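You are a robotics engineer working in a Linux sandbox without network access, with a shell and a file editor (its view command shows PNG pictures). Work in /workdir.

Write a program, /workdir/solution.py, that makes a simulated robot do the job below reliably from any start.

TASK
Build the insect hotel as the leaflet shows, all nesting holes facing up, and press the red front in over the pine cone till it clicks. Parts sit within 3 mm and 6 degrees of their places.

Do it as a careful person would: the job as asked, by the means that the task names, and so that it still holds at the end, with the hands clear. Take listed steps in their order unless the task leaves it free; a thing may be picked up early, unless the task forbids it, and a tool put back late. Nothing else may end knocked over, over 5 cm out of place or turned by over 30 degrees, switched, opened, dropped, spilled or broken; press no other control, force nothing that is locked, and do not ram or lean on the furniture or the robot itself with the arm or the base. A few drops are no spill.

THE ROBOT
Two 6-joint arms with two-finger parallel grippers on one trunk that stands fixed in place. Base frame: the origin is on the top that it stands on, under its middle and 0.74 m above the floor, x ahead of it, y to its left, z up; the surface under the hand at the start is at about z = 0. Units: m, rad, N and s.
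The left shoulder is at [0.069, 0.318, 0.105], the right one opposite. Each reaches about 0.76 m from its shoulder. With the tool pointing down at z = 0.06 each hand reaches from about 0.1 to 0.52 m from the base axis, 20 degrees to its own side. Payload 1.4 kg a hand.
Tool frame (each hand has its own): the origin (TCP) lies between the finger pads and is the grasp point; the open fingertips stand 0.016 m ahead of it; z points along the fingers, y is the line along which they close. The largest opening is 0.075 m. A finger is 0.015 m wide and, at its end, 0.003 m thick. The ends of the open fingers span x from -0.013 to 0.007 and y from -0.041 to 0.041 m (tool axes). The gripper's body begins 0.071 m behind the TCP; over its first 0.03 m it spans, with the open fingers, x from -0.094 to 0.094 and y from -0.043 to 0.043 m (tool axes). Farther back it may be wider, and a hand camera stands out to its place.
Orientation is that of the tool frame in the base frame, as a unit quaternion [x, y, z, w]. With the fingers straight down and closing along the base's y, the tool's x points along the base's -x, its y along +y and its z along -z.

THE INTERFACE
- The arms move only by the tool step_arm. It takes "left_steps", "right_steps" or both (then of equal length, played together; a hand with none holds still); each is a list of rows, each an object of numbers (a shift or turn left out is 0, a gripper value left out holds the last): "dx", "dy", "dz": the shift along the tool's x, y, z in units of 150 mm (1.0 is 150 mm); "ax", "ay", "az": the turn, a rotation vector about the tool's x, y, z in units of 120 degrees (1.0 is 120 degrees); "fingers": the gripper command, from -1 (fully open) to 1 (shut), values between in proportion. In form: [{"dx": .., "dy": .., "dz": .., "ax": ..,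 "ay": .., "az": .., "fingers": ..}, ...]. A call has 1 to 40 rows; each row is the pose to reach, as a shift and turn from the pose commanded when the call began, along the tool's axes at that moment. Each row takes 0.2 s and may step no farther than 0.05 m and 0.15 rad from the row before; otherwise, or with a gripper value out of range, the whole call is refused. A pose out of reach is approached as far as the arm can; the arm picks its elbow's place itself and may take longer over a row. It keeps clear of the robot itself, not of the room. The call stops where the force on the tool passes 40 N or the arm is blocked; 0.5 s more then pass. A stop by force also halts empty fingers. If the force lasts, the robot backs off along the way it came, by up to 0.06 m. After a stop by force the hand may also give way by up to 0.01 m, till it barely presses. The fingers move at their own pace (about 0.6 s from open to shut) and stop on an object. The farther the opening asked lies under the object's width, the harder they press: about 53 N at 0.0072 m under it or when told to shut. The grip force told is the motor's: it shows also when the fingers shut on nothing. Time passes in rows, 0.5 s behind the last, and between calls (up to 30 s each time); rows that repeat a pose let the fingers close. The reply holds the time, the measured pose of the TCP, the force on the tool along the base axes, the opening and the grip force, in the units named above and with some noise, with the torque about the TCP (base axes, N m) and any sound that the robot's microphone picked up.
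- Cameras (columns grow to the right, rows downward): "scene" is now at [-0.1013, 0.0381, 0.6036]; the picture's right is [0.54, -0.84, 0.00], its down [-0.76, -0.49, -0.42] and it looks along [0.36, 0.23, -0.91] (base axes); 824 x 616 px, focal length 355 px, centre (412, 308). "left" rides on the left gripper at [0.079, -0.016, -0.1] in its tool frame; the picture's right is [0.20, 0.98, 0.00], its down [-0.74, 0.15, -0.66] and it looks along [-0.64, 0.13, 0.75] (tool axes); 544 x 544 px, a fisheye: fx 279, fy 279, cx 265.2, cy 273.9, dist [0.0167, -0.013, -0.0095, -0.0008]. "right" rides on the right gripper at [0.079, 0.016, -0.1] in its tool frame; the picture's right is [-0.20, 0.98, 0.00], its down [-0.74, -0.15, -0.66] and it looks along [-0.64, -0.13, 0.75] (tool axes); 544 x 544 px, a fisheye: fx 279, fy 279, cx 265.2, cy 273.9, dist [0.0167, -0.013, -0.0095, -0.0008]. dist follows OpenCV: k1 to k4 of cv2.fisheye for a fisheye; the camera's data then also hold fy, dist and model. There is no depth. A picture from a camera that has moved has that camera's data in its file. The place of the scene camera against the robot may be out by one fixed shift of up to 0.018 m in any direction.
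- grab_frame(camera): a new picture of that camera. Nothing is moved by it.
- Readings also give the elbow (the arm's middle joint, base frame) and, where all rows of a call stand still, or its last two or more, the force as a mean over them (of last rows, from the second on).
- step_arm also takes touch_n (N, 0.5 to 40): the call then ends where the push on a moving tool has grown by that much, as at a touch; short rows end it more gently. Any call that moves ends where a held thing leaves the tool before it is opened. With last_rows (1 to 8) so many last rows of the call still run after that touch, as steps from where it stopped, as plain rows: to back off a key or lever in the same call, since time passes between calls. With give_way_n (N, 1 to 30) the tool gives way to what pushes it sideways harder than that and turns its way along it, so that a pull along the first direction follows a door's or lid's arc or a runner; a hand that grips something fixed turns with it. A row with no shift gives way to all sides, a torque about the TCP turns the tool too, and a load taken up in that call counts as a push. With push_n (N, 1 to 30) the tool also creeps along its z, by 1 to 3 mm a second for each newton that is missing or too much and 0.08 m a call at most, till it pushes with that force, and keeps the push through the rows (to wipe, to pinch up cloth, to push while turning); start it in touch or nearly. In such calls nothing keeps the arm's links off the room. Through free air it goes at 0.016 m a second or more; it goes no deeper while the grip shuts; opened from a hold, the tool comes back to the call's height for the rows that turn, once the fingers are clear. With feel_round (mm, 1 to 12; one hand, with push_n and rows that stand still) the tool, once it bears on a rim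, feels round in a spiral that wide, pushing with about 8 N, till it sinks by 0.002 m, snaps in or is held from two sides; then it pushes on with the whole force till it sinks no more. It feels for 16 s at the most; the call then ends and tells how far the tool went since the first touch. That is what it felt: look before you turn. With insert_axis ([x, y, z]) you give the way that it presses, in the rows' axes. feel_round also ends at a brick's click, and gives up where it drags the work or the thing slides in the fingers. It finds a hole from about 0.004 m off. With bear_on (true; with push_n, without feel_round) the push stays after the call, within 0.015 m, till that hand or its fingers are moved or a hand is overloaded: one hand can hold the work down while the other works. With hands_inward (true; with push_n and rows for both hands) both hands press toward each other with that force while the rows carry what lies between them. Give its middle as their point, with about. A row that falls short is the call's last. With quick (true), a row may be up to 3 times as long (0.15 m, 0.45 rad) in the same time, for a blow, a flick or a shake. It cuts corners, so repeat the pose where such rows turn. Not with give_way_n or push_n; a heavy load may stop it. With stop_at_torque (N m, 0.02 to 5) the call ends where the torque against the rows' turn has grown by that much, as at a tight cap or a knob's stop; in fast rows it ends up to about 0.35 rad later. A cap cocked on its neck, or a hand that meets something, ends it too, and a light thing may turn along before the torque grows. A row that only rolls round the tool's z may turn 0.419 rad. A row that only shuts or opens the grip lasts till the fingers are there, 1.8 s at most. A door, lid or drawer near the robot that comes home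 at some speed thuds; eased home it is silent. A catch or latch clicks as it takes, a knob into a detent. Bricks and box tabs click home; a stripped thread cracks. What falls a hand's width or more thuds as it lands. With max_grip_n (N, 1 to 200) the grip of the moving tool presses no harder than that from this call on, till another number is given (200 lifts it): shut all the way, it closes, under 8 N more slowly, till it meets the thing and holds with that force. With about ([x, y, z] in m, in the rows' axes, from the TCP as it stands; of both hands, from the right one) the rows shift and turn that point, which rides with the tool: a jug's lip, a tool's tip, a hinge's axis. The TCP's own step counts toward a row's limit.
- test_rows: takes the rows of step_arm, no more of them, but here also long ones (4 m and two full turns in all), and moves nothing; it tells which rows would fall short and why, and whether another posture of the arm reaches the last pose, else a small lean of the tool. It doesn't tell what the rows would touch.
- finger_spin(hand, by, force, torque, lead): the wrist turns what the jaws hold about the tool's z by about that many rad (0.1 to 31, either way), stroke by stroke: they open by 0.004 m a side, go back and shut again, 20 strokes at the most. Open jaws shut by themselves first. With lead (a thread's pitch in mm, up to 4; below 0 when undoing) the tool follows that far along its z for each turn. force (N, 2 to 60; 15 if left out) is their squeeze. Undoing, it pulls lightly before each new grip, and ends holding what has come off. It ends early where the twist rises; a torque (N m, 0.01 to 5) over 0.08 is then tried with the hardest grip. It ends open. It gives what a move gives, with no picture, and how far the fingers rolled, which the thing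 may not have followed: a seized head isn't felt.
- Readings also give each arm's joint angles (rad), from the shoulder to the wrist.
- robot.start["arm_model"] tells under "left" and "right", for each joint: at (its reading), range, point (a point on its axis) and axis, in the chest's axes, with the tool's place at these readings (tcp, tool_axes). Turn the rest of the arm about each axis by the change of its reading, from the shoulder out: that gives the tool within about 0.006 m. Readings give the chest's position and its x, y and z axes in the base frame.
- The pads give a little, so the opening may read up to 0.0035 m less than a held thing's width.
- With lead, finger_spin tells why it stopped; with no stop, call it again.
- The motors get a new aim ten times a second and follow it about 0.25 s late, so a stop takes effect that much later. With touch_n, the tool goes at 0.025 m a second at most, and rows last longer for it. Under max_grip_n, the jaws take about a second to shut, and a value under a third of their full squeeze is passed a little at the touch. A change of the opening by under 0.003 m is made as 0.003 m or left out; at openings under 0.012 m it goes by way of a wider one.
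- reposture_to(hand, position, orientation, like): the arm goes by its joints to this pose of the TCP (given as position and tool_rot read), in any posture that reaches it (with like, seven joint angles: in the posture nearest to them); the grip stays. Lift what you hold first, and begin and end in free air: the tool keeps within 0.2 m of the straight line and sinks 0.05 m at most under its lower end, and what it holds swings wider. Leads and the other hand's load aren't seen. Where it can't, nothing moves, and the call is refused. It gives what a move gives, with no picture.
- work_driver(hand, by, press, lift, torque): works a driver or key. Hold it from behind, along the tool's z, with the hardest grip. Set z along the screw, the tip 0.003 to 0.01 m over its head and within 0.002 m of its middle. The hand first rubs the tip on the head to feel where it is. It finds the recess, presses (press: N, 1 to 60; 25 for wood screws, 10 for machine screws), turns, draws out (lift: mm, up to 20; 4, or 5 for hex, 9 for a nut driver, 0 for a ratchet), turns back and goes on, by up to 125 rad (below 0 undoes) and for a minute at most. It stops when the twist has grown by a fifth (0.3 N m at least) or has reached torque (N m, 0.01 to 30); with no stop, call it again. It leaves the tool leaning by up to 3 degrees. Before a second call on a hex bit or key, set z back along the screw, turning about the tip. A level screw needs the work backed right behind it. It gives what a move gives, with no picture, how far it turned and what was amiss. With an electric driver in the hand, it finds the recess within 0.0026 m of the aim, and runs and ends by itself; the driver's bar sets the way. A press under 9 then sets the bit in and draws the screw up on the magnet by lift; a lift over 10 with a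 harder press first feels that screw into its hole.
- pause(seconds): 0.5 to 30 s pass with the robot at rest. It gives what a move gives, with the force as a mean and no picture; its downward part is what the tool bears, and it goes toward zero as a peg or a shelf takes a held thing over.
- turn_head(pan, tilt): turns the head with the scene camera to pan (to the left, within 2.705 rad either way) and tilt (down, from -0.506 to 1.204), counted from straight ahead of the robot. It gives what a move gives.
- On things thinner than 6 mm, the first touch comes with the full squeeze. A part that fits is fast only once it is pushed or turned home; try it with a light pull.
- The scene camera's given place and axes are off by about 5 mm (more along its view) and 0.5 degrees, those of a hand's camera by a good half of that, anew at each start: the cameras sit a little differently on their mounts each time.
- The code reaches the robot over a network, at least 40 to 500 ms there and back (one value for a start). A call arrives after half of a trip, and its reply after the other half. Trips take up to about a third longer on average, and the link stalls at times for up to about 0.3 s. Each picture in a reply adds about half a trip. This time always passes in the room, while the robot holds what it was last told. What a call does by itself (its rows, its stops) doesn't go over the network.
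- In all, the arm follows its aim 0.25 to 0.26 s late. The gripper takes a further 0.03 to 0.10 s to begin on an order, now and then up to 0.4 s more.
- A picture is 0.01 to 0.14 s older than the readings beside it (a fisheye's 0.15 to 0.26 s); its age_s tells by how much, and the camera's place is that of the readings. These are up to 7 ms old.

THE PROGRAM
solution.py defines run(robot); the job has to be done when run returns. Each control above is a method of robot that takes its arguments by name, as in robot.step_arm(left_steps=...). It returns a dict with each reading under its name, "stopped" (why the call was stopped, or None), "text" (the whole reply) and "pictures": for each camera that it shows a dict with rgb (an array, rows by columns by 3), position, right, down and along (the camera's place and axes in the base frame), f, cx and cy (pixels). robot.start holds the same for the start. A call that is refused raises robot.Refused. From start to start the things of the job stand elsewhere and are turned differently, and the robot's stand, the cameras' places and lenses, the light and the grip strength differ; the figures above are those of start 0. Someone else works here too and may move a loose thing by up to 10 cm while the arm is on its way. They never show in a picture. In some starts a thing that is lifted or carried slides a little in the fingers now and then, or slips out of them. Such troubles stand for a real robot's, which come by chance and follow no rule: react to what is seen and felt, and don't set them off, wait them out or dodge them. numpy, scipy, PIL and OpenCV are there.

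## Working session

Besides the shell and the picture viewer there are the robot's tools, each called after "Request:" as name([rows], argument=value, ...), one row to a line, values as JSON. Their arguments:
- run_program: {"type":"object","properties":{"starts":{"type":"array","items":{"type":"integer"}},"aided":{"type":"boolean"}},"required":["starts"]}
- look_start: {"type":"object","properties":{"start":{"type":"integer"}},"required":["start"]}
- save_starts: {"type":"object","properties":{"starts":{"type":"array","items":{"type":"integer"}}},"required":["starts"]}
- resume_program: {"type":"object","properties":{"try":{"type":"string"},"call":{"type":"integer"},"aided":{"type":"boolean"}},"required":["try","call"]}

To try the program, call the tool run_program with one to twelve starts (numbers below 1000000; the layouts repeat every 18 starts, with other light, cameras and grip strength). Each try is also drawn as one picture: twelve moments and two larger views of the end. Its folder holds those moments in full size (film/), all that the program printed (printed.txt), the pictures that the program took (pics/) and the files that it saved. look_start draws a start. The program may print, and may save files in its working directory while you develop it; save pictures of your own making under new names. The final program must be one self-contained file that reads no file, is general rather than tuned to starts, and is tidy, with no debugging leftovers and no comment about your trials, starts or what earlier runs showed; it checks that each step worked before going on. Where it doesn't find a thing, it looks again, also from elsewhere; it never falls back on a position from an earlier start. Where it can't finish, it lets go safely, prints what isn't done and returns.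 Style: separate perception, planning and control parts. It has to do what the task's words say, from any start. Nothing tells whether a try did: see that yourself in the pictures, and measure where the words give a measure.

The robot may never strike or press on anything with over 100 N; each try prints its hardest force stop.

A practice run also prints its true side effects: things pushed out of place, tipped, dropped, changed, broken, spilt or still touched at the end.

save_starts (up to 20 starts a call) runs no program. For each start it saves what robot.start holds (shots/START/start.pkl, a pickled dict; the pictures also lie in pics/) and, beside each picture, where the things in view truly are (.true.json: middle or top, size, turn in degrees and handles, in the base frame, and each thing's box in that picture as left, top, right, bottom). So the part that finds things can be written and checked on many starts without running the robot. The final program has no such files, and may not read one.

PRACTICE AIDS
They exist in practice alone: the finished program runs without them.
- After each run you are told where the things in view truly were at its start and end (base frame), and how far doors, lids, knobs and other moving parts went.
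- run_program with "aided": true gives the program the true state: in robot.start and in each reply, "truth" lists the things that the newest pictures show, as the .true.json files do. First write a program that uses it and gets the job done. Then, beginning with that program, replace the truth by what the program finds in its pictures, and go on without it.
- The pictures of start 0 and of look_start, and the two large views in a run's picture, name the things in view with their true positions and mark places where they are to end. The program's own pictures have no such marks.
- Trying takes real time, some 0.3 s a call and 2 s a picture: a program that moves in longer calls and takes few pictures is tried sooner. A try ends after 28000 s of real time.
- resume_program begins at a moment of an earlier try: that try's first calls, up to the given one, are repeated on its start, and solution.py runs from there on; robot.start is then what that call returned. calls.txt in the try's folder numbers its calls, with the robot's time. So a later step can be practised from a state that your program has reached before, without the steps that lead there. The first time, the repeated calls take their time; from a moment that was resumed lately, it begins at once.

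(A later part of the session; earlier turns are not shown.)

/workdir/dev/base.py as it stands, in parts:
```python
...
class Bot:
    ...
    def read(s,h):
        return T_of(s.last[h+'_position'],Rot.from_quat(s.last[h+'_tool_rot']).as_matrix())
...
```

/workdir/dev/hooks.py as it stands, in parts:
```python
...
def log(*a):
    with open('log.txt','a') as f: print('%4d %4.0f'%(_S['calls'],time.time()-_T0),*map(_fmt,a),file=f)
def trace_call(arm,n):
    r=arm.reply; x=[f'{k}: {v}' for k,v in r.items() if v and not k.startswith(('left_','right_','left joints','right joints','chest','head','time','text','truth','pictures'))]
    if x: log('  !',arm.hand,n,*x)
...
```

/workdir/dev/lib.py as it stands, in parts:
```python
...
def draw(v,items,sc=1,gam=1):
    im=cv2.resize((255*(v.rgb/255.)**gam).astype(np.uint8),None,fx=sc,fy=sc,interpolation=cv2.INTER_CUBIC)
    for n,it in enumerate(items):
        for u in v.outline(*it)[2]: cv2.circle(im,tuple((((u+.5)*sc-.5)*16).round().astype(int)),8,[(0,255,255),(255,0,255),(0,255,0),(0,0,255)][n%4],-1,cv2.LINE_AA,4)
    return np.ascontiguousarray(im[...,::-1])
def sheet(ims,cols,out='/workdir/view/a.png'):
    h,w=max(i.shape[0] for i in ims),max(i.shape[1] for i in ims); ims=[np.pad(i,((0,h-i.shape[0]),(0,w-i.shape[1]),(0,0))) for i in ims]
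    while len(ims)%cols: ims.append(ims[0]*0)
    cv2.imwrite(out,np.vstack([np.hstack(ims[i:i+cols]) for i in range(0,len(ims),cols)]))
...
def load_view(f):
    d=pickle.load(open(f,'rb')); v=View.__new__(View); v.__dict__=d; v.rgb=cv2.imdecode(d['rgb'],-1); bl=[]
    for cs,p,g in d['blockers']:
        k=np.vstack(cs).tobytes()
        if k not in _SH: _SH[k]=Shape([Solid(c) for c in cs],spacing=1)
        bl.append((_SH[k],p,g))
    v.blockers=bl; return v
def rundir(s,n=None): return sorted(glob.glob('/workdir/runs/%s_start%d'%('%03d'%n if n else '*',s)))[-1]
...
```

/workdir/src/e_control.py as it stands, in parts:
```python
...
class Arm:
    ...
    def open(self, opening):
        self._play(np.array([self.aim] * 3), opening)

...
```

```bash
cd /workdir; cp -r src bak/src_013; cat > dev/lg.sh <<'E'
#!/bin/bash
# lg.sh RUN START : log without the noise
grep -v "examined\|  marks\|bearings\|  thing\| mount \| plan " /workdir/runs/$(printf %03d $1)_start$2/log.txt | cut -c1-${W:-190}
E
chmod +x dev/lg.sh; W=420 dev/lg.sh 13 13 | sed -n 1,110p
```

```text
   7    7 hotel <302.8 220.9 0.0 yaw-0.1 lean0.0,0.0>
  60  133 survey 25 missing []
  60  136 LEG pine cone left <466.0 395.7 31.6 yaw-2.4 lean-0.0,-0.1> grasp <462.5 396.8 38.8 yaw162.5 lean19.1,-5.8 DOWN> to None
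  62  147 closely pine cone <466.3 394.4 32.4 yaw-5.3 lean0.0,0.1> 0.492 1 [0.3 -1.3 0.8 -2.0 0.4 -50.1] 25
  65  151 at grasp [-0.0 1.1 4.1] TRUE-believed [-0.35 1.21 0.61] tilt 0 []
  66  152 shut 39.8 42 [-0.91 0.81 2.12 0.78 -1.31 -1.80]
  68  155 in hand 0.395 54 [1.5 1.5 0.9 2.6 -36.3 0.2] 27
  70  159 in hand 0.345 59 [3.4 1.2 -4.3 -1.9 250.4 3.7] 28
  70  159 hotel 0.858 428 [-0.1 0.3 0.2 -1.9 -6.5 -0.0] 28
  72  161   start [0.13 0.28 -0.30] room -24.3
  73  163   reached [-0.5 0.1 40.1] [-0.2 0.1 38.0] [-0.8 -5.6 3.1] [0.6, 0.1, -0.1]
  74  164   reached [-0.2 -1.0 25.9] [0.0 0.0 22.0] [-1.5 -9.8 1.0] [0.8, 0.6, 0.2]
  77  167 hotel 0.846 407 [0.0 -0.2 -0.1 -2.4 -6.5 -0.7] 29
  77  167 SEATED pine cone 0 [0.00 0.00 0.00 0.00 0.00 -0.00] TRUE-believed [6.0 0.3 0.5] tilt 0 [] 29
  77  168 LEG red front left <417.4 520.4 15.8 yaw0.2 lean-0.1,-0.3> grasp <415.0 520.3 39.5 yaw-179.8 lean10.1,0.3 DOWN> to None
  79  170 closely red front <416.2 520.6 17.4 yaw0.6 lean-0.5,-0.2> 0.713 0.867 [-1.3 0.1 1.6 -0.8 -5.7 7.2] 30
  82  173 at grasp [0.35 0.32 2.62] 
  83  175 shut 14.4 15 [-0.37 -0.58 1.56 0.26 -0.29 -0.16]
  85  177 in hand 0.648 243 [-0.13 0.07 0.65 -2.31 3.19 1.01] 32
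  87  182 in hand 0.656 243 [-0.22 0.01 0.33 -2.85 -1.41 -0.53] 33
  87  182 hotel 0.87 355 [-1.62 0.36 0.14 1.36 -3.12 -0.35] 33
  89  184   start [0.07 0.43 -0.17] room 16
  90  185   step [-2.8 -0.3 4.2] [-4.0 0.0 2.5] [-2.9 -8.5 -1.9]
  91  187   step [0.9 0.1 4.1] [7.0 -0.0 2.5] [4.7 13.7 -1.8]
  92  189   step [0.72 0.88 1.93] [7.0 -0.0 2.0] [-0.4 21.5 -7.0]
  93  192   step [1.44 -0.06 1.65] [7.0 -0.0 1.0] [-6.3 20.2 24.8]
  94  193   reached [1.61 -0.41 1.52] [4.0 -0.0 -1.0] [-3.7 6.2 -1.3] [-0.7, -0.5, 0.9]
  95  195   reached [1.41 -0.45 2.28] [0.00 0.00 -2.00] [-3.7 -5.8 -0.9] [1.1, -0.2, 2.5]
  96  197   press 15 [0.3 0.5 -1.2 7.9 4.3 0.3] angles: [-1.304, -0.096, 0.0, 1.566, 1.428, 1.567, 0.0]
right_elbow: [0.0589, -0.295, 0.368]
left joints allow a turn about the tool's z of: [2.443, -1.745]
chest position: [0.0, -0.0, 0.105]
chest axes: [[1.0, 0.0, 0.0002], [0.0, 1.0, 0.0001], [-0.0002, -0.0001, 1.0]]
head pan, tilt: [0.347, 0.866]
  97  199   ! left 4 heard: snap
  97  199   press 28 [0.1 2.0 -3.3 9.6 12.4 2.3] 304, -0.096, 0.0, 1.566, 1.428, 1.567, 0.0]
right_elbow: [0.0589, -0.295, 0.368]
left joints allow a turn about the tool's z of: [2.443, -1.745]
chest position: [0.0, -0.0, 0.105]
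chest axes: [[1.0, 0.0, 0.0003], [0.0, 1.0, 0.0002], [-0.0003, -0.0002, 1.0]]
head pan, tilt: [0.347, 0.866]
heard: snap
  98  201   press 38 [-1.6 2.6 -7.7 17.4 22.5 0.6] angles: [-1.304, -0.096, 0.0, 1.566, 1.428, 1.567, 0.0]
right_elbow: [0.0589, -0.295, 0.368]
left joints allow a turn about the tool's z of: [2.443, -1.745]
chest position: [0.0, -0.0, 0.105]
chest axes: [[1.0, 0.0, 0.0004], [0.0, 1.0, 0.0002], [-0.0004, -0.0002, 1.0]]
head pan, tilt: [0.347, 0.866]
  99  202   ! left 3 stopped: stopped in row 3 (left hand): the force on the tool passed its limit at 53 N (the readings are from after the stop); the commanded pose is now the measured one stops so far: 1, the hardest at 53 N stopped in row 3 (left hand): the force on the tool passed its limit at 53 N (the readings are from after the stop); the commanded pose is now the measured one
  99  202   press 48 [0.1 0.7 -8.3 10.0 10.3 -5.7] ]
chest axes: [[1.0, -0.0001, 0.0], [0.0001, 1.0, 0.0], [0.0, 0.0, 1.0]]
head pan, tilt: [0.347, 0.866]
stops so far: 1, the hardest at 53 N
stopped in row 3 (left hand): the force on the tool passed its limit at 53 N (the readings are from after the stop); the commanded pose is now the measured one
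 100  204   ! left 2 stops so far: 1, the hardest at 53 N
 101  206   ! left 3 stops so far: 1, the hardest at 53 N
 102  207   ! left 13 stops so far: 1, the hardest at 53 N
 103  208 hotel 0.876 373 [-1.1 1.0 0.0 -0.0 -6.1 2.1] 34
 103  208 SEATED red front 0.884 [-1.28 -0.15 1.89 -3.03 2.15 -0.90]  34
 105  211   ! left 19 stops so far: 1, the hardest at 53 N
 106  212 ends roof board <407.5 -69.1 50.8 yaw-0.5 lean-0.1,-0.1> False
 107  213   ! left 10 stops so far: 1, the hardest at 53 N
 108  214 ends roof board <407.1 -68.7 52.2 yaw-0.4 lean-0.1,1.7> True
 109  217   ! left 33 stops so far: 1, the hardest at 53 N
 110  221   ! right 34 stops so far: 1, the hardest at 53 N
 111  221 ends roof board <406.4 -133.4 51.4 yaw0.2 lean-0.3,-1.1> True
 111  222 LEG roof board left <407.1 -68.7 52.2 yaw-0.4 lean-0.1,1.7> grasp <402.2 -67.5 90.6 yaw-179.4 lean30.1,-1.6 DOWN> to None
 112  225   ! right 34 stops so far: 1, the hardest at 53 N
 113  229   ! left 40 stops so far: 1, the hardest at 53 N
 114  230 closely roof board <408.5 -66.1 53.5 yaw0.2 lean-0.2,0.4> 0.816 0.92 [1.4 2.6 1.3 22.7 -1.3 10.8] 38
 116  232   ! left 5 stops so far: 1, the hardest at 53 N
 117  233   ! left 2 stops so far: 1, the hardest at 53 N
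 118  234   ! left 8 stops so far: 1, the hardest at 53 N
 118  234 at grasp [-0.1 -0.2 -4.5] TRUE-believed [-1.10 -2.65 -1.52] tilt 0 []
 119  236   ! left 4 stops so far: 1, the hardest at 53 N
 119  236 shut 14.8 8.6 [0.1 -3.4 -4.4 -5.6 4.1 0.9]
 120  237   ! left 3 stops so far: 1, the hardest at 53 N
 121  238   ! left 7 stops so far: 1, the hardest at 53 N
 121  238 MISHAP the fingers didn't close on the roof board
 121  239 LEG roof board left <408.5 -66.1 53.5 yaw0.2 lean-0.2,0.4> grasp <402.4 -65.9 91.0 yaw-179.5 lean40.2,-0.1 DOWN> to None
 122  240   ! left 5 stops so far: 1, the hardest at 53 N
 123  240 closely roof board <407.3 -65.9 53.5 yaw-0.1 lean0.4,0.3> 0.762 0.82 [-1.2 0.2 0.0 1.0 10.0 -5.2] 40
 125  243   ! left 5 stops so far: 1, the hardest at 53 N
 126  243   ! left 2 stops so far: 1, the hardest at 53 N
 127  244   ! left 2 stops so far: 1, the hardest at 53 N
 128  245   ! left 8 stops so far: 1, the hardest at 53 N
 128  245 at grasp [-0.78 0.85 -0.16] TRUE-believed [0.09 -2.85 -1.56] tilt 0 []
 129  247   ! left 4 stops so far: 1, the hardest at 53 N
 129  247 shut 8.2 8.6 [-0.7 0.7 -0.0 -1.0 0.3 -3.7]
 130  249   ! left 6 stops so far: 1, the hardest at 53 N
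 131  250 in hand 0.674 151 [0.2 0.0 -0.1 2.3 -16.1 -3.9] 42
 132  255   ! left 26 stops so far: 1, the hardest at 53 N
 133  256 in hand 0.743 152 [0.2 0.3 0.6 0.3 6.5 -0.8] 43
 133  256 hotel 0.853 319 [-0.2 -0.4 0.0 -1.2 -4.3 5.1] 43
 134  258   ! left 6 stops so far: 1, the hardest at 53 N
 135  259   ! left 2 stops so far: 1, the hardest at 53 N
 135  259   start [-0.13 0.55 -0.51] room 0.923
 136  261   ! left 7 stops so far: 1, the hardest at 53 N
 136  261   step [-0.1 -1.7 54.9] [-0.9 -7.7 56.0] [16.1 -4.9 11.0]
 137  264   ! left 5 stops so far: 1, the hardest at 53 N
 137  264   step [0.1 -1.9 48.9] [-0.9 -7.7 48.0] [16.2 -7.0 9.7]
 138  267   ! left 7 stops so far: 1, the hardest at 53 N
 138  267   step [-1.8 1.2 49.9] [-10.8 2.1 48.0] [-2.2 -18.0 6.3]
 139  270   ! left 7 stops so far: 1, the hardest at 53 N
 139  270   step [-1.5 0.1 47.3] [-8.7 0.0 44.0] [-3.0 -27.8 -3.0]
 140  273   ! left 6 stops so far: 1, the hardest at 53 N
 140  273   reached [-1.1 -0.6 38.1] [-2.3 -2.1 36.0] [2.4 -9.4 1.1] [0.8, 1.6, -0.7]
 141  277   ! left 11 stops so far: 1, the hardest at 53 N
 141  277   reached [-0.68 0.55 0.80] [0.00 0.00 -0.92] [1.68 0.51 2.38] [0.9, -0.6, 0.1]
 142  277   ! left 3 stops so far: 1, the hardest at 53 N
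```

View /workdir/runs/013_start13/film.png

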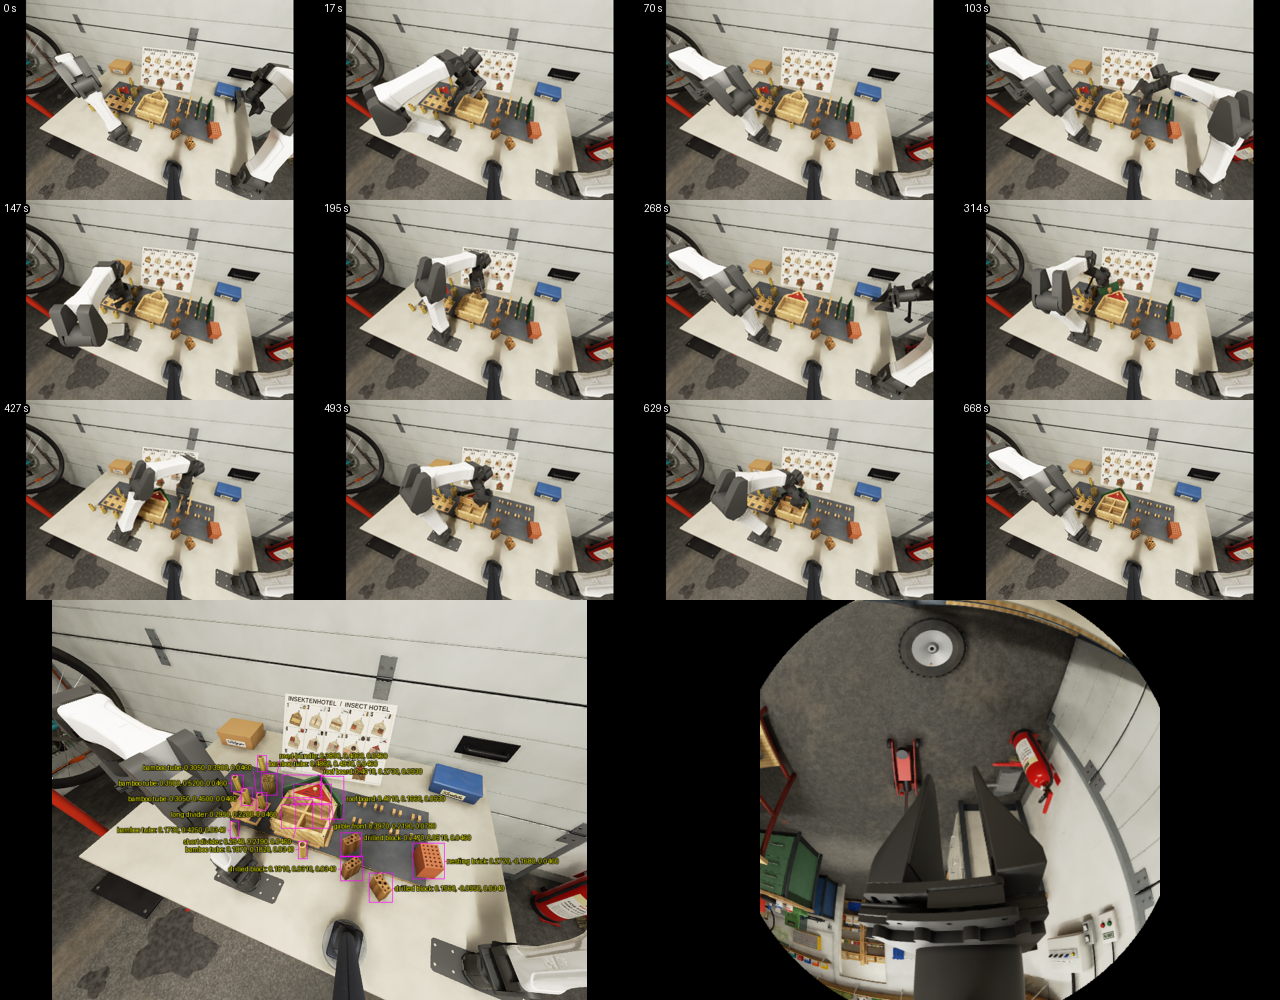

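```bash
cd /workdir; sed -i 's/| cut -c1/| grep -v "[0-9] stops so far\\|^[a-z]" | cut -c1/' dev/lg.sh; sed -i "s/'truth','pictures'))/'truth','pictures','stops so far','stopped in'))/" dev/hooks.py; dev/lg.sh 13 13 | awk '$1>142' | grep -v "  start\| hotel \|at grasp" | cut -c1-5,11-150 | head -120
```

```text
 144 SEATED roof board 0.762 [0.2 0.3 1.0 -9.6 1.2 -6.4] TRUE-believed [0.53 1.31 1.50] tilt 0 [] 44
 144 LEG roof board right <406.4 -133.4 51.4 yaw0.2 lean-0.3,-1.1> grasp <403.8 -134.1 91.1 yaw-180.0 lean10.3,1.1 DOWN> to <312.5 35.8 51.5 yaw6
 147 closely roof board <407.4 -133.3 52.1 yaw-0.1 lean-0.1,-0.2> 0.688 0.98 [0.9 0.1 0.7 -15.1 4.3 -6.0] 45
 154 shut 8.2 8.6 [-0.09 0.22 -0.83 0.75 -1.78 -0.56]
 156 in hand 0.526 147 [0.2 -0.5 -0.5 -1.3 4.8 6.8] 47
 158 in hand 0.741 147 [-0.2 0.4 -0.6 3.7 -4.5 -7.3] 48
 159 put down [2.8 0.4 2.0 4.3 -4.3 2.3]
 161 LEG roof board left <312.5 35.8 51.5 yaw60.0 lean0.0,0.0> grasp <313.4 37.4 91.4 yaw-120.0 lean-9.8,-17.2 DOWN> to None
 164 closely roof board <313.0 37.2 51.2 yaw59.9 lean-0.7,0.1> 0.796 0.92 [0.4 1.3 -0.3 -1.0 -12.0 -1.4] 49
 168 shut 8.4 8.6 [0.47 -0.60 2.02 -3.01 -0.53 -2.61]
 170 in hand 0.786 118 [-0.2 -0.1 -1.0 1.3 -6.6 9.4] 51
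 173 in hand 0.679 118 [-0.1 0.2 0.3 3.8 13.2 -4.4] 52
 176   step [0.6 1.2 56.3] [-0.9 8.0 56.0] [-17.7 -2.4 -7.3]
 177   step [1.0 1.1 49.2] [-0.9 7.9 48.0] [-22.8 -4.8 -8.6]
 178   step [-1.9 -1.2 49.9] [-10.8 -2.0 48.0] [-9.5 -20.2 -3.8]
 179   step [-1.4 -0.5 46.4] [-8.7 0.1 44.0] [-0.5 -29.8 1.4]
 180   reached [0.1 0.5 40.1] [-2.3 2.2 36.0] [-8.9 -18.8 0.4] [0.3, -0.6, -0.2]
 181   reached [-0.19 -0.39 1.82] [0.00 0.00 -2.00] [-4.6 -3.5 0.5] [-0.1, -1.6, 2.6]
 184 SEATED roof board 0.802 [0.3 -0.2 -0.6 -3.7 31.0 1.5] TRUE-believed [0.36 -1.63 1.50] tilt 0 [] 53
 184 LEG short divider left <408.2 55.9 38.0 yaw-0.1 lean0.1,0.1> grasp <385.9 56.0 55.7 yaw179.9 lean9.9,-0.1 DOWN> to None
 186 closely short divider <408.7 58.7 37.9 yaw0.2 lean-0.4,0.3> 0.76 1 [0.5 2.8 -0.1 -3.5 -7.5 6.1] 54
 191 shut 8.4 9.4 [0.8 -1.3 3.0 -5.3 -8.4 -1.7]
 193 in hand 0.789 78 [0.5 0.1 -1.3 3.9 -9.8 7.2] 56
 195 in hand 0.794 78 [0.0 -0.1 -0.5 -0.3 -4.4 1.0] 57
 197   step [6.4 0.6 48.1] [6.8 0.1 48.0] [4.3 -0.8 -0.3]
 198   step [4.0 0.5 48.9] [-5.2 0.0 48.0] [0.8 -28.9 -2.1]
 199   step [4.4 2.8 49.1] [-6.2 6.0 48.0] [-5.0 -33.1 3.1]
 200   step [-0.1 -1.6 48.1] [-6.2 -6.0 48.0] [13.6 -24.7 -4.1]
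 201   step [0.3 -0.3 48.5] [-6.2 0.0 48.0] [3.5 -20.9 2.2]
 202   step [-0.2 -0.5 46.0] [-6.2 0.0 47.0] [0.8 -25.7 2.6]
 203   step [0.1 -0.2 46.0] [-6.2 0.0 47.0] [2.5 -23.6 -43.6]
 204   step [-0.8 -0.4 46.3] [-6.2 0.0 47.0] [0.4 -21.7 36.7]
 205   step [-0.3 -0.9 45.7] [-5.2 0.0 46.0] [0.9 -19.6 0.4]
 206   reached [-0.2 -0.8 35.1] [-2.1 0.0 36.0] [1.1 -8.2 -1.2] [-0.2, -0.3, -0.5]
 207   reached [-0.04 -0.74 1.18] [0.00 0.00 -2.00] [0.7 -4.1 1.3] [0.4, 0.5, 2.1]
 210 SEATED short divider 0.744 [0.1 0.7 -0.9 40.7 1.8 0.7] TRUE-believed [0.05 -0.23 0.00] tilt 0 [] 58
 210 LEG long divider left <407.7 -3.9 38.3 yaw-0.4 lean0.5,-0.1> grasp <458.0 -4.3 54.3 yaw179.5 lean29.5,-0.1 DOWN> to None
 212 closely long divider <409.7 -1.9 38.4 yaw0.2 lean0.1,0.3> 0.82 1 [2.0 2.0 0.2 -7.4 -6.1 10.7] 59
 216 shut 8.6 9.4 [-0.61 -1.02 0.09 0.87 0.39 -3.18]
 218 in hand 0.919 127 [0.6 0.6 -1.1 -4.0 -1.7 8.1] 61
 220 in hand 0.797 127 [0.0 -0.0 -0.1 3.1 -9.6 2.7] 62
 225   step [0.0 6.8 49.6] [-0.1 7.1 48.0] [-1.28 -2.57 -0.10]
 226   step [-1.9 1.4 46.8] [-0.2 -4.9 48.0] [25.9 -1.8 8.2]
 227   step [-3.2 1.7 47.0] [-6.2 -5.9 48.0] [32.7 -8.8 8.6]
 228   step [-1.3 2.2 45.5] [5.8 -5.9 48.0] [40.9 17.4 8.3]
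 229   step [-2.0 1.7 45.7] [-0.2 -5.9 48.0] [35.6 7.8 4.6]
 230   step [-1.4 1.6 49.9] [-0.2 -5.9 47.0] [36.0 -0.9 11.3]
 231   step [1.4 0.6 50.6] [-0.2 -5.9 47.0] [29.0 -9.5 3.3]
 232   step [-1.0 -0.4 48.4] [-0.2 -5.9 47.0] [26.9 9.2 30.6]
 233   step [0.1 -0.7 48.5] [-0.2 -4.9 46.0] [21.1 -3.5 -3.1]
 234   reached [0.4 -1.6 42.1] [-0.1 -1.9 36.0] [3.5 -13.0 -6.1] [0.5, -0.6, 2.8]
 237 in hand 0.787 126 [-1.1 0.1 -3.3 5.1 60.8 0.7] 63
 241   step [-0.0 5.4 51.4] [-0.2 7.0 48.0] [-1.12 0.95 1.14]
 242   step [-0.7 -2.4 51.0] [-0.2 -5.0 48.0] [2.3 2.7 8.7]
 243   step [-1.9 -2.9 51.4] [-6.3 -5.9 48.0] [7.6 -11.8 8.5]
 244   step [0.9 -1.7 51.0] [5.7 -6.0 48.0] [11.9 13.6 10.4]
 245   step [0.3 -2.7 51.0] [-0.3 -6.0 48.0] [7.8 2.5 7.4]
 246   step [0.5 -2.5 51.0] [-0.2 -6.0 47.0] [18.6 -4.1 9.7]
 247   step [1.5 -2.9 51.6] [-0.2 -6.0 47.0] [11.8 -18.3 -24.6]
 248   step [-1.0 -2.6 51.1] [-0.2 -6.0 47.0] [14.2 9.0 25.8]
 249   step [1.3 -2.6 51.8] [-0.2 -5.0 46.0] [6.4 -10.1 -5.3]
 250   reached [0.8 -3.2 51.2] [-0.2 -2.0 36.0] [-13.9 -17.4 -0.0] [-0.3, 3.0, 7.7]
 253 in hand 0.814 126 [-0.3 0.1 -0.8 0.9 13.4 1.0] 64
 258   step [-0.5 8.0 48.0] [-0.1 7.0 48.0] [3.14 1.13 0.79]
 259   step [-1.5 2.3 46.0] [-0.2 -5.0 48.0] [13.8 1.4 7.4]
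 260   step [-3.4 2.8 45.9] [-6.2 -6.0 48.0] [22.2 -7.4 7.2]
 261   step [-0.7 3.6 44.0] [5.8 -6.0 48.0] [29.0 15.4 9.8]
 262   step [-1.6 2.6 45.1] [-0.2 -6.0 48.0] [25.2 10.1 6.7]
 263   step [-0.8 2.1 50.8] [-0.2 -6.0 47.0] [25.8 -2.9 11.9]
 264   step [3.7 0.6 51.6] [-0.2 -6.0 47.0] [17.4 -21.5 11.2]
 265   step [1.9 1.0 51.7] [-0.2 -6.0 47.0] [15.9 -15.9 21.6]
 266   step [4.4 0.8 51.7] [-0.2 -5.0 46.0] [13.0 -30.1 1.2]
 267   reached [4.7 0.8 51.5] [-0.1 -2.0 36.0] [-6.2 -36.4 4.5] [-0.1, 3.0, 9.8]
 268 MISHAP the long divider doesn't go in
 270 in hand 0.889 125 [0.1 -0.0 -0.8 -0.6 10.9 -0.7] 65
 271 put down [-0.51 -0.40 1.17 1.11 1.10 -1.23]
 273 LEG long divider left <409.7 -1.9 38.4 yaw0.2 lean0.1,0.3> grasp <459.8 -1.6 54.8 yaw-179.6 lean29.9,-0.2 DOWN> to None
 275 closely long divider <410.8 -1.4 38.4 yaw0.1 lean-0.1,0.2> 0.844 1 [1.2 0.4 -0.0 1.9 -3.4 -1.4] 66
 280 shut 8.6 9.4 [-1.8 0.2 -0.9 -2.2 1.8 -4.1]
 282 in hand 0.914 125 [0.1 0.3 -1.1 3.0 -1.4 3.3] 68
 284 in hand 0.806 125 [-0.1 0.1 0.1 1.3 -5.1 4.4] 69
 287   step [-1.1 6.9 47.4] [-0.2 7.0 48.0] [0.8 3.9 2.0]
 288   step [-2.0 1.8 46.3] [-0.2 -5.0 48.0] [18.5 5.9 9.7]
 289   step [-3.2 2.1 46.1] [-6.2 -6.0 48.0] [22.4 -4.2 9.5]
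 290   step [0.2 0.2 45.6] [5.8 -6.0 48.0] [17.9 17.0 7.1]
 291   step [-0.4 -2.0 45.9] [-0.2 -6.0 48.0] [12.5 4.3 2.8]
 292   step [-0.2 -2.1 45.1] [-0.2 -6.0 47.0] [18.3 -0.2 2.6]
 293   step [0.1 -2.8 45.6] [-0.2 -6.0 47.0] [12.7 -14.2 -35.2]
 294   step [-1.4 -2.6 45.1] [-0.2 -6.0 47.0] [15.9 9.4 35.6]
 295   step [-0.7 -2.6 44.9] [-0.2 -5.0 46.0] [10.3 -2.2 -4.5]
 296   reached [-0.5 -2.1 36.5] [-0.1 -2.0 36.0] [-0.35 -2.98 -2.45] [-0.1, 0.4, 0.8]
 297   reached [1.0 -3.2 23.7] [0.00 0.00 -2.00] [-25.5 -21.8 5.6] [-2.4, 2.4, 17.2]
 300 in hand 0.772 127 [-0.9 0.4 -3.2 6.3 54.8 4.2] 70
 304   step [-0.1 6.4 48.0] [-0.2 7.0 48.0] [-3.8 -2.7 -1.9]
 305   step [0.0 -2.1 47.0] [-0.3 -5.0 48.0] [-3.3 -2.0 1.5]
 306   step [-0.8 -1.7 47.4] [-6.3 -5.9 48.0] [6.8 -21.3 -0.2]
 307   step [0.8 -1.0 45.3] [5.7 -6.0 48.0] [13.6 9.7 0.3]
 308   step [-0.1 -1.7 46.3] [-0.3 -6.0 48.0] [8.3 -0.1 -3.1]
 309   step [0.6 -1.6 51.2] [-0.3 -6.0 47.0] [14.3 -18.7 5.8]
 310   step [0.8 -2.8 51.3] [-0.3 -6.0 47.0] [5.0 -23.0 -9.3]
 311   step [-0.1 -2.9 47.6] [-0.3 -6.0 47.0] [12.0 3.5 32.6]
 312   step [0.2 -2.7 45.2] [-0.2 -5.0 46.0] [5.0 -3.4 -7.1]
 313   reached [0.1 -2.4 36.7] [-0.2 -2.0 36.0] [-9.9 -5.8 -6.1] [0.7, 0.2, 0.1]
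 314   reached [1.3 -3.8 24.4] [0.00 0.00 0.00] [-28.3 -28.8 2.6] [-2.0, 2.6, 17.1]
 317 in hand 0.817 127 [-1.1 0.1 -3.7 0.2 60.1 3.3] 71
 321   step [0.6 7.0 49.0] [-0.1 7.0 48.0] [-2.9 -4.2 0.8]
 322   step [-1.7 2.7 46.8] [-0.2 -5.0 48.0] [20.1 4.6 11.2]
 323   step [-3.5 2.8 46.2] [-6.2 -5.9 48.0] [20.4 1.5 10.6]
 324   step [-0.4 2.3 45.8] [5.8 -6.0 48.0] [28.2 19.5 11.3]
 325   step [-0.9 1.9 45.8] [-0.2 -6.0 48.0] [23.9 11.6 9.2]
 326   step [-0.0 1.4 49.9] [-0.2 -6.0 47.0] [33.5 7.6 19.0]
 327   step [1.5 -2.1 51.5] [-0.2 -6.0 47.0] [12.9 -16.2 -3.6]
 328   step [-0.5 -2.3 49.0] [-0.2 -6.0 47.0] [12.0 12.8 32.4]
 329   step [-0.3 -2.9 46.1] [-0.2 -5.0 46.0] [7.0 0.9 -5.0]
 330   reached [0.2 -2.2 38.6] [-0.1 -2.0 36.0] [-6.1 0.3 -3.0] [-0.2, -0.3, 0.0]
 331   reached [0.7 -1.4 4.2] [0.00 0.00 0.00] [-8.7 0.2 -2.4] [0.0, -0.6, -0.3]
 334 SEATED long divider 0.945 [0.5 0.2 -0.1 -11.9 -6.9 -5.4] TRUE-believed [0.70 0.16 0.00] tilt 0 [] 72
 335 end cpu 50.3 MB 287
```

```bash
cd /workdir && dev/lg.sh 13 17 | grep -v "  start\| hotel " | cut -c1-5,11-170 | awk '/step/{n++; if(n>16)next} {print}' | head -120; sed -n 100,103p runs/013_start17/calls.txt | cut -c1-300
```

```text
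  60 survey 25 missing []
  60 LEG pine cone left <463.8 164.6 31.8 yaw-5.0 lean-0.0,-0.0> grasp <459.0 165.0 38.2 yaw175.0 lean29.9,-2.5 DOWN> to None
  62 closely pine cone <462.2 163.0 32.3 yaw-4.6 lean0.0,0.0> 0.6 1 [-1.6 -1.6 0.5 -0.8 0.8 7.2] 25
  66 at grasp [-0.96 0.13 0.06] TRUE-believed [1.49 1.94 0.71] tilt 0 []
  67 shut 40.6 42 [-0.8 0.0 -2.0 1.7 -3.8 0.2]
  69 in hand 0.32 60 [-0.4 -0.8 0.6 -4.6 4.7 6.3] 27
  71 in hand 0.19 61 [0.5 0.5 -0.8 4.4 -6.0 -2.0] 28
  75   reached [-0.2 -1.6 42.0] [-0.1 -0.0 38.0] [-5.9 -7.2 -3.0] [0.8, -1.9, 0.4]
  76   reached [-0.4 -2.6 19.9] [0.0 0.0 17.4] [-3.9 -5.2 -2.9] [0.0, 0.8, 0.3]
  79 SEATED pine cone 0.000486 [0.01 0.03 0.02 -0.05 0.02 -0.01] TRUE-believed [0.59 -1.43 0.50] tilt 0 [] 29
  79 LEG red front left <408.9 316.7 15.8 yaw-0.2 lean-0.4,-0.1> grasp <408.8 320.4 39.0 yaw89.7 lean0.3,-19.9 DOWN> to None
  81 closely red front <409.2 316.1 15.7 yaw-0.3 lean-0.4,0.3> 0.741 0.88 [0.3 -0.6 -0.1 -6.6 -0.9 -2.4] 30
  85 at grasp [0.04 0.26 0.56] 
  86 shut 14.4 15 [-0.1 -0.5 -1.3 0.4 0.9 3.4]
  88 in hand 0.826 214 [-2.3 0.1 1.6 1.8 -11.7 -0.9] 32
  90 in hand 0.812 185 [-0.3 0.1 0.6 -2.7 -4.0 0.3] 33
  95   step [-3.7 -0.6 2.3] [-4.0 0.0 2.5] [2.76 -0.06 -0.77]
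  96   step [5.6 -1.9 4.5] [7.0 -0.0 2.5] [0.9 -3.9 -1.2]
  97   step [7.1 -1.9 4.8] [7.0 -0.0 2.0] [-12.5 1.8 -1.1]
  98   step [8.5 -3.4 5.5] [7.0 -0.0 1.0] [-13.7 -4.0 6.1]
  99   reached [7.1 -0.9 5.7] [4.0 -0.0 -1.0] [-13.7 -13.1 5.6] [2.3, -1.2, 3.5]
 102 in hand 0.825 214 [-0.0 -0.1 -0.0 0.9 -8.5 3.2] 34
 107   step [-4.1 -0.6 3.7] [-4.0 -0.0 2.5] [-2.01 -1.16 -3.16]
 108   step [5.9 -1.2 6.2] [7.0 -0.0 2.5] [-6.0 -7.4 -0.2]
 109   step [7.7 -1.2 5.1] [7.0 -0.0 2.0] [-11.4 -5.0 -1.8]
 110   step [9.5 -3.0 5.9] [7.0 -0.0 1.0] [-21.2 -13.4 3.0]
 111   reached [7.4 -1.5 5.9] [4.0 -0.0 -1.0] [-23.9 -16.9 2.9] [0.9, -0.1, 2.1]
 114 in hand 0.805 188 [-0.1 0.1 0.0 2.1 -4.0 -1.1] 35
 117   step [-4.3 0.3 1.8] [-4.0 0.0 2.5] [1.1 -4.1 2.0]
 118   step [6.5 -1.5 6.4] [7.0 -0.0 2.5] [-5.0 -11.9 2.5]
 119   step [8.3 -0.9 4.4] [7.0 -0.0 2.0] [-8.7 -8.1 1.9]
 120   step [9.9 -2.8 6.0] [7.0 -0.0 1.0] [-20.1 -14.9 6.3]
 121   reached [7.9 -0.5 6.0] [4.0 -0.0 -1.0] [-16.7 -19.1 3.5] [0.1, 0.2, 0.7]
 122 MISHAP the red front doesn't go in
 124 in hand 0.835 213 [0.1 -0.1 -0.5 1.6 -4.1 -1.6] 36
 125 put down [1.4 0.3 0.2 3.4 -6.9 2.1]
 127 LEG red front left <409.2 316.1 15.7 yaw-0.3 lean-0.4,0.3> grasp <409.0 319.9 38.8 yaw89.5 lean0.3,-20.3 DOWN> to None
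 129 closely red front <410.4 319.3 15.6 yaw0.1 lean-0.5,0.6> 0.745 0.867 [1.2 3.2 -0.1 -5.8 -1.3 7.4] 37
 132 at grasp [1.85 0.46 2.86] 
 133 shut 14.6 15 [1.3 0.7 1.6 0.3 -0.4 -3.5]
 135 in hand 0.823 187 [-1.6 0.0 1.1 3.5 -7.0 0.1] 39
 137 in hand 0.794 187 [-0.3 0.1 0.5 0.6 -7.8 -0.5] 40
 142   step [-4.0 0.1 1.9] [-4.0 0.0 2.5] [1.30 -2.50 -1.27]
 143   step [5.1 -0.4 4.4] [7.0 -0.0 2.5] [0.1 -6.0 1.1]
 144   step [7.3 -1.3 4.9] [7.0 -0.0 2.0] [-9.8 -2.8 -5.7]
 145   step [9.3 -2.9 6.0] [7.0 -0.0 1.0] [-19.6 -13.3 5.3]
 146   reached [7.3 -1.7 6.1] [4.0 -0.0 -1.0] [-13.7 -15.2 -2.2] [2.2, -0.8, 1.4]
 149 in hand 0.794 189 [-0.1 0.1 -0.0 -1.2 -9.7 2.1] 41
 157   reached [9.8 -1.4 6.4] [4.0 -0.0 -1.0] [-19.9 -27.2 -0.5] [-0.6, 1.8, 1.0]
 160 in hand 0.797 185 [-0.0 0.0 0.1 -4.3 -4.0 0.6] 42
 167   reached [8.7 -0.8 5.5] [4.0 -0.0 -1.0] [-17.6 -11.7 -2.3] [0.4, 0.5, 2.4]
 168   reached [7.6 -0.9 6.3] [0.00 0.00 -2.00] [-18.2 -24.6 6.8] [1.0, -0.2, 0.5]
 169 MISHAP the red front doesn't go in
 171 in hand 0.83 187 [0.0 -0.0 -0.4 3.3 -8.5 -2.3] 43
 172 put down [1.5 -0.0 -0.2 2.8 -4.3 3.2]
 174 LEG red front left <410.4 319.3 15.6 yaw0.1 lean-0.5,0.6> grasp <410.2 323.2 38.7 yaw89.9 lean0.5,-20.6 DOWN> to None
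 176 closely red front <411.9 321.3 15.7 yaw0.3 lean-0.5,0.6> 0.739 0.88 [1.5 2.0 0.2 -0.7 -0.1 4.2] 44
 180 at grasp [0.40 0.73 1.04] 
 181 shut 14.4 15 [-0.1 0.4 -0.6 -0.8 -0.9 -3.3]
 183 in hand 0.829 214 [-1.7 -0.1 1.5 5.9 -6.1 1.5] 46
 185 in hand 0.813 186 [-0.4 0.1 0.6 0.5 -7.1 -0.3] 47
 193   reached [6.5 -1.5 5.6] [4.0 -0.0 -1.0] [-9.4 -14.6 -1.6] [1.7, -0.4, 1.6]
 194   reached [5.9 -1.8 6.9] [0.00 0.00 -2.00] [-14.2 -30.4 -3.4] [1.6, 0.2, 2.7]
 197 in hand 0.823 187 [-0.1 0.1 -0.4 0.5 -23.5 -3.6] 48
 206   reached [10.3 -1.3 6.7] [4.0 0.0 -1.0] [-18.8 -21.5 -8.9] [1.2, -1.2, 1.1]
 209 in hand 0.807 181 [-0.1 0.0 0.2 -5.2 -10.0 -1.3] 49
 217   reached [7.2 -1.3 5.4] [4.0 -0.0 -1.0] [-19.4 -11.6 -3.4] [1.3, -0.7, 1.1]
 218   reached [6.4 -1.9 6.3] [0.00 0.00 -2.00] [-19.9 -23.0 -3.2] [1.3, -0.6, 2.3]
 219 MISHAP the red front doesn't go in
 221 in hand 0.82 181 [0.0 -0.1 -0.3 0.1 -7.9 -4.2] 50
 222 put down [-0.1 -0.2 -0.1 -4.7 -2.8 -0.9]
 224 LEG red front left <411.9 321.3 15.7 yaw0.3 lean-0.5,0.6> grasp <411.7 325.3 38.8 yaw90.1 lean0.6,-20.6 DOWN> to None
 226 closely red front <411.8 324.3 15.5 yaw0.6 lean-0.5,0.7> 0.752 0.88 [-0.1 2.9 -0.2 -0.6 -0.4 4.0] 51
 230 at grasp [-0.35 -0.28 -0.62] 
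 231 shut 14.4 15 [-0.15 -0.47 -0.52 1.09 -0.45 1.29]
 233 in hand 0.831 216 [-2.0 -0.0 1.5 2.8 -1.1 3.6] 53
 235 in hand 0.816 216 [-0.2 0.0 0.5 -3.2 -1.7 2.0] 54
 242   reached [8.0 -1.8 5.4] [4.0 -0.0 -1.0] [-12.3 -6.7 0.8] [1.4, -0.5, 1.0]
 245 in hand 0.824 216 [-0.2 0.0 -0.1 4.3 -11.9 -2.4] 55
 252   reached [9.3 -2.1 6.7] [4.0 -0.0 -1.0] [-21.0 -24.5 5.1] [1.1, 0.4, 1.2]
 255 in hand 0.782 190 [-0.06 0.10 0.07 -2.31 -3.03 -0.96] 56
 263   reached [8.7 -0.9 6.6] [4.0 -0.0 -1.0] [-12.3 -18.0 3.6] [0.3, 0.6, 0.4]
 264 MISHAP the red front doesn't go in
 266 in hand 0.818 189 [0.1 -0.1 -0.3 -1.0 -4.4 -2.0] 57
 267 put down [1.78 -0.39 0.80 -2.12 -2.78 1.61]
 269 LEG red front left <411.8 324.3 15.5 yaw0.6 lean-0.5,0.7> grasp <411.6 328.2 38.6 yaw90.4 lean0.7,-20.7 DOWN> to None
 271 closely red front <413.2 326.5 15.5 yaw0.9 lean-0.6,0.7> 0.745 0.88 [1.4 2.2 -0.0 -1.3 -1.9 5.6] 58
 275 at grasp [1.44 1.10 2.79] 
 276 shut 14.4 15 [0.54 0.61 2.20 -0.33 -0.90 -2.32]
 278 in hand 0.825 190 [-1.9 0.0 1.3 4.9 -0.9 -0.5] 60
 280 in hand 0.804 186 [-0.3 0.1 0.6 -3.7 -4.7 1.8] 61
 287   reached [7.4 -1.6 6.1] [4.0 -0.0 -1.0] [-16.9 -19.1 1.1] [2.6, 0.7, 1.7]
 290 in hand 0.827 188 [0.0 0.0 -0.2 1.8 -5.3 1.5] 62
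 299   reached [7.1 -0.9 5.7] [4.0 -0.0 -1.0] [-20.4 -11.4 -2.4] [0.3, 0.6, 0.5]
 302 in hand 0.799 186 [-0.0 0.0 0.3 -4.4 -1.5 2.2] 63
 309   reached [7.0 -1.0 5.2] [4.0 -0.0 -1.0] [-12.2 -8.0 -2.6] [1.1, 0.6, 0.8]
 310   reached [5.0 -2.0 5.9] [0.00 0.00 -2.00] [-15.3 -13.3 -0.3] [3.2, -2.7, 2.0]
 311 MISHAP the red front doesn't go in
 313 in hand 0.826 187 [0.16 -0.07 -0.38 -0.01 -0.30 0.07] 64
 314 put down [2.1 -0.2 -0.3 2.8 -4.3 0.2]
 316 LEG red front left <413.2 326.5 15.5 yaw0.9 lean-0.6,0.7> grasp <412.9 330.5 38.6 yaw90.6 lean0.9,-20.7 DOWN> to None
 318 closely red front <415.1 328.4 15.3 yaw1.0 lean-0.6,0.7> 0.744 0.88 [1.87 1.90 -0.16 1.18 0.33 1.62] 65
 322 at grasp [-0.13 0.29 0.55] 
 323 shut 14.4 15 [-0.72 -0.32 -0.13 -1.79 2.30 -0.33]
 325 in hand 0.829 217 [-1.5 -0.1 0.9 7.1 -2.9 -2.7] 67
 327 in hand 0.812 216 [-0.2 0.0 0.2 2.5 -7.2 -1.1] 68
 336   reached [9.0 -1.4 4.5] [4.0 -0.0 -1.0] [-6.8 -6.7 -2.1] [2.0, 0.8, 1.5]
 337   reached [6.2 -2.0 5.3] [0.00 0.00 -2.00] [-10.0 -18.0 -1.8] [2.0, -0.7, 1.0]
 338   press 15 [-0.1 1.5 -3.5 7.3 7.6 3.1] oint angles: [-1.3, -0.099, 0.0, 1.567, 1.426, 1.573, 0.0]
 339   press 28 [-2.4 3.4 -8.4 22.1 24.4 3.1] oint angles: [-1.3, -0.099, 0.0, 1.567, 1.426, 1.573, 0.0]
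 340   press 38 [-2.9 3.5 -14.8 29.6 34.2 2.9] oint angles: [-1.3, -0.099, 0.0, 1.567, 1.426, 1.573, 0.0]
 341   ! left 4 stopped: stopped in row 4 (left hand): the force on the tool passed its limit at 44 N (the readings are from after the stop); the commanded pose is n
 341   press 48 [2.9 -1.1 -3.9 -8.7 -1.8 4.5]  0.1049]
 345 SEATED red front 0.465 [-0.5 3.1 0.1 -22.6 47.2 1.6]  69
 349 ends roof board <396.9 -338.1 50.4 yaw0.1 lean-0.3,0.1> False
 351 ends roof board <397.0 -338.5 50.9 yaw-0.3 lean-0.1,-0.3> True
 351 LEG roof board right <397.0 -338.5 50.9 yaw-0.3 lean-0.1,-0.3> grasp <395.9 -338.7 90.9 yaw179.7 lean0.1,0.3 DOWN> to <108.6 133.4 39.5 yaw-30.0 lean0.0,0.0>
 353 closely roof board <397.1 -338.1 50.3 yaw-0.3 lean0.1,-0.3> 0.589 0.98 [0.10 0.45 -0.60 0.35 2.94 -0.37] 72
 357 at grasp [-1.77 -0.03 -0.50] 
 358 shut 8.2 8.6 [-1.9 -0.0 -0.5 0.6 4.4 -1.4]
100 275.6 s step_arm
101 277.2 s step_arm
102 277.5 s grab_frame
103 279.7 s step_arm
```

```bash
cd /workdir && cat > dev/t.py <<'E'
exec(open('/workdir/dev/lib.py').read())
d=rundir(17,13); ims=[]
for n in (30,33,69):
    v=load_view(d+'/views/%03d.pkl'%n); ims.append(draw(v,[],2,.8)[150:850,180:880])
d=rundir(13,13)
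for n in (27,33,34):
    v=load_view(d+'/views/%03d.pkl'%n); ims.append(draw(v,[],2,.8)[150:850,180:880])
sheet([cv2.resize(i,None,fx=.75,fy=.75,interpolation=cv2.INTER_AREA) for i in ims],3)
E
python dev/t.py; dev/lg.sh 13 17 | grep " hotel " | head -5;  dev/lg.sh 13 17 | awk '$1>357' | grep -v "step\|  start\| hotel " | cut -c1-5,11-170
```

```text
   7    8 hotel <293.1 17.7 0.0 yaw-0.2 lean0.0,0.0>
  71  177 hotel 0.883 437 [-0.8 -0.9 0.1 1.1 -3.8 -0.3] 28
  79  187 hotel 0.885 499 [-0.6 -0.6 0.6 1.7 -3.8 0.5] 29
  90  204 hotel 0.772 765 [-0.66 -1.59 0.69 1.03 -1.06 0.15] 33
 102  221 hotel 0.793 727 [0.54 -0.19 0.62 2.64 0.22 2.67] 34
 358 shut 8.2 8.6 [-1.9 -0.0 -0.5 0.6 4.4 -1.4]
 360 in hand 0.391 135 [1.0 0.6 -0.3 -27.9 -1.6 -1.6] 74
 362 in hand 0.845 135 [0.3 -0.4 1.6 -11.5 -4.1 -1.5] 75
 363 put down [0.57 -0.06 -1.48 0.50 -1.58 1.05]
 365 LEG roof board left <108.6 133.4 39.5 yaw-30.0 lean0.0,0.0> grasp <106.5 134.6 79.2 yaw150.0 lean8.6,-5.0 DOWN> to None
 369 closely roof board <110.7 132.5 39.0 yaw-30.0 lean-0.5,0.0> 0.825 0.9 [2.1 -0.9 -0.5 -0.6 -9.3 0.6] 76
 372 at grasp [0.29 -0.57 1.94] 
 373 shut 7.9 8.6 [0.8 -0.9 1.8 -3.8 -1.6 -1.1]
 375 in hand 0.758 155 [-0.1 0.1 -0.2 2.1 -4.7 1.3] 78
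 377 in hand 0.658 155 [0.1 -0.1 -0.3 4.6 2.2 0.1] 79
 385   reached [-0.2 -1.3 38.6] [-2.2 -2.1 36.0] [0.9 -12.7 3.1] [-0.6, 1.2, -0.6]
 386   reached [0.61 0.41 1.16] [0.00 0.00 -2.00] [5.3 -8.1 1.1] [0.6, -0.6, 1.2]
 389 SEATED roof board 0.818 [0.6 0.7 0.9 5.0 5.0 0.2]  80
 389 LEG roof board right <397.5 -272.9 49.8 yaw-0.3 lean-0.1,-0.6> grasp <396.4 -273.4 89.8 yaw179.7 lean0.1,0.6 DOWN> to <91.1 -481.5 39.5 yaw30.0 lean0.0,0.0>
 392 closely roof board <397.0 -271.9 50.2 yaw-0.1 lean-0.1,-0.4> 0.549 0.98 [-0.5 1.0 0.4 -4.6 0.1 3.1] 81
 395 at grasp [-1.15 -0.15 0.12] 
 396 shut 8.2 8.6 [-1.19 0.03 -0.38 3.09 1.21 -3.01]
 398 in hand 0.426 139 [0.1 -0.5 -1.0 -6.4 4.8 8.0] 83
 400 in hand 0.831 138 [-0.1 0.2 -0.5 6.3 -6.0 -3.3] 84
 401 put down [-0.46 1.09 0.22 0.34 -1.48 -1.68]
 403 LEG roof board right <91.1 -481.5 39.5 yaw30.0 lean0.0,0.0> grasp <93.1 -480.3 79.2 yaw30.0 lean-8.6,-5.0 DOWN> to None
 405 closely roof board <89.9 -481.1 38.2 yaw29.9 lean-0.4,0.5> 0.724 0.9 [-1.1 0.4 -1.3 -8.8 -7.4 -1.3] 85
 410 at grasp [0.93 0.88 -0.55] 
 411 shut 8.2 8.6 [0.8 1.0 -1.5 -3.0 -4.5 0.8]
 413 in hand 0.731 152 [0.7 -0.1 -0.6 -10.2 1.4 4.0] 87
 416 in hand 0.587 152 [0.6 0.1 -0.1 -1.1 3.3 1.2] 88
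 425   reached [-0.4 1.8 57.6] [-2.1 2.0 36.0] [23.4 -34.1 -0.1] [0.1, 0.1, 6.8]
 428 in hand 0.586 152 [0.2 -0.0 -0.4 0.7 3.9 -0.3] 89
 436   reached [-0.7 1.3 56.5] [-2.2 1.9 36.0] [24.0 -37.0 0.4] [-2.5, -1.5, 4.6]
 439 in hand 0.582 152 [0.05 -0.02 -0.07 0.66 2.28 -0.01] 90
 447   reached [-0.9 1.7 40.1] [-2.2 1.9 36.0] [7.0 -14.2 -5.3] [-0.7, -0.2, -1.7]
 448   reached [0.02 0.56 0.78] [0.00 0.00 -0.42] [-1.8 -5.2 -4.7] [1.1, 1.6, 0.3]
 451 SEATED roof board 0.735 [0.6 -0.1 1.0 14.8 10.5 -2.4]  91
 452 end cpu 56.5 MB 319
```

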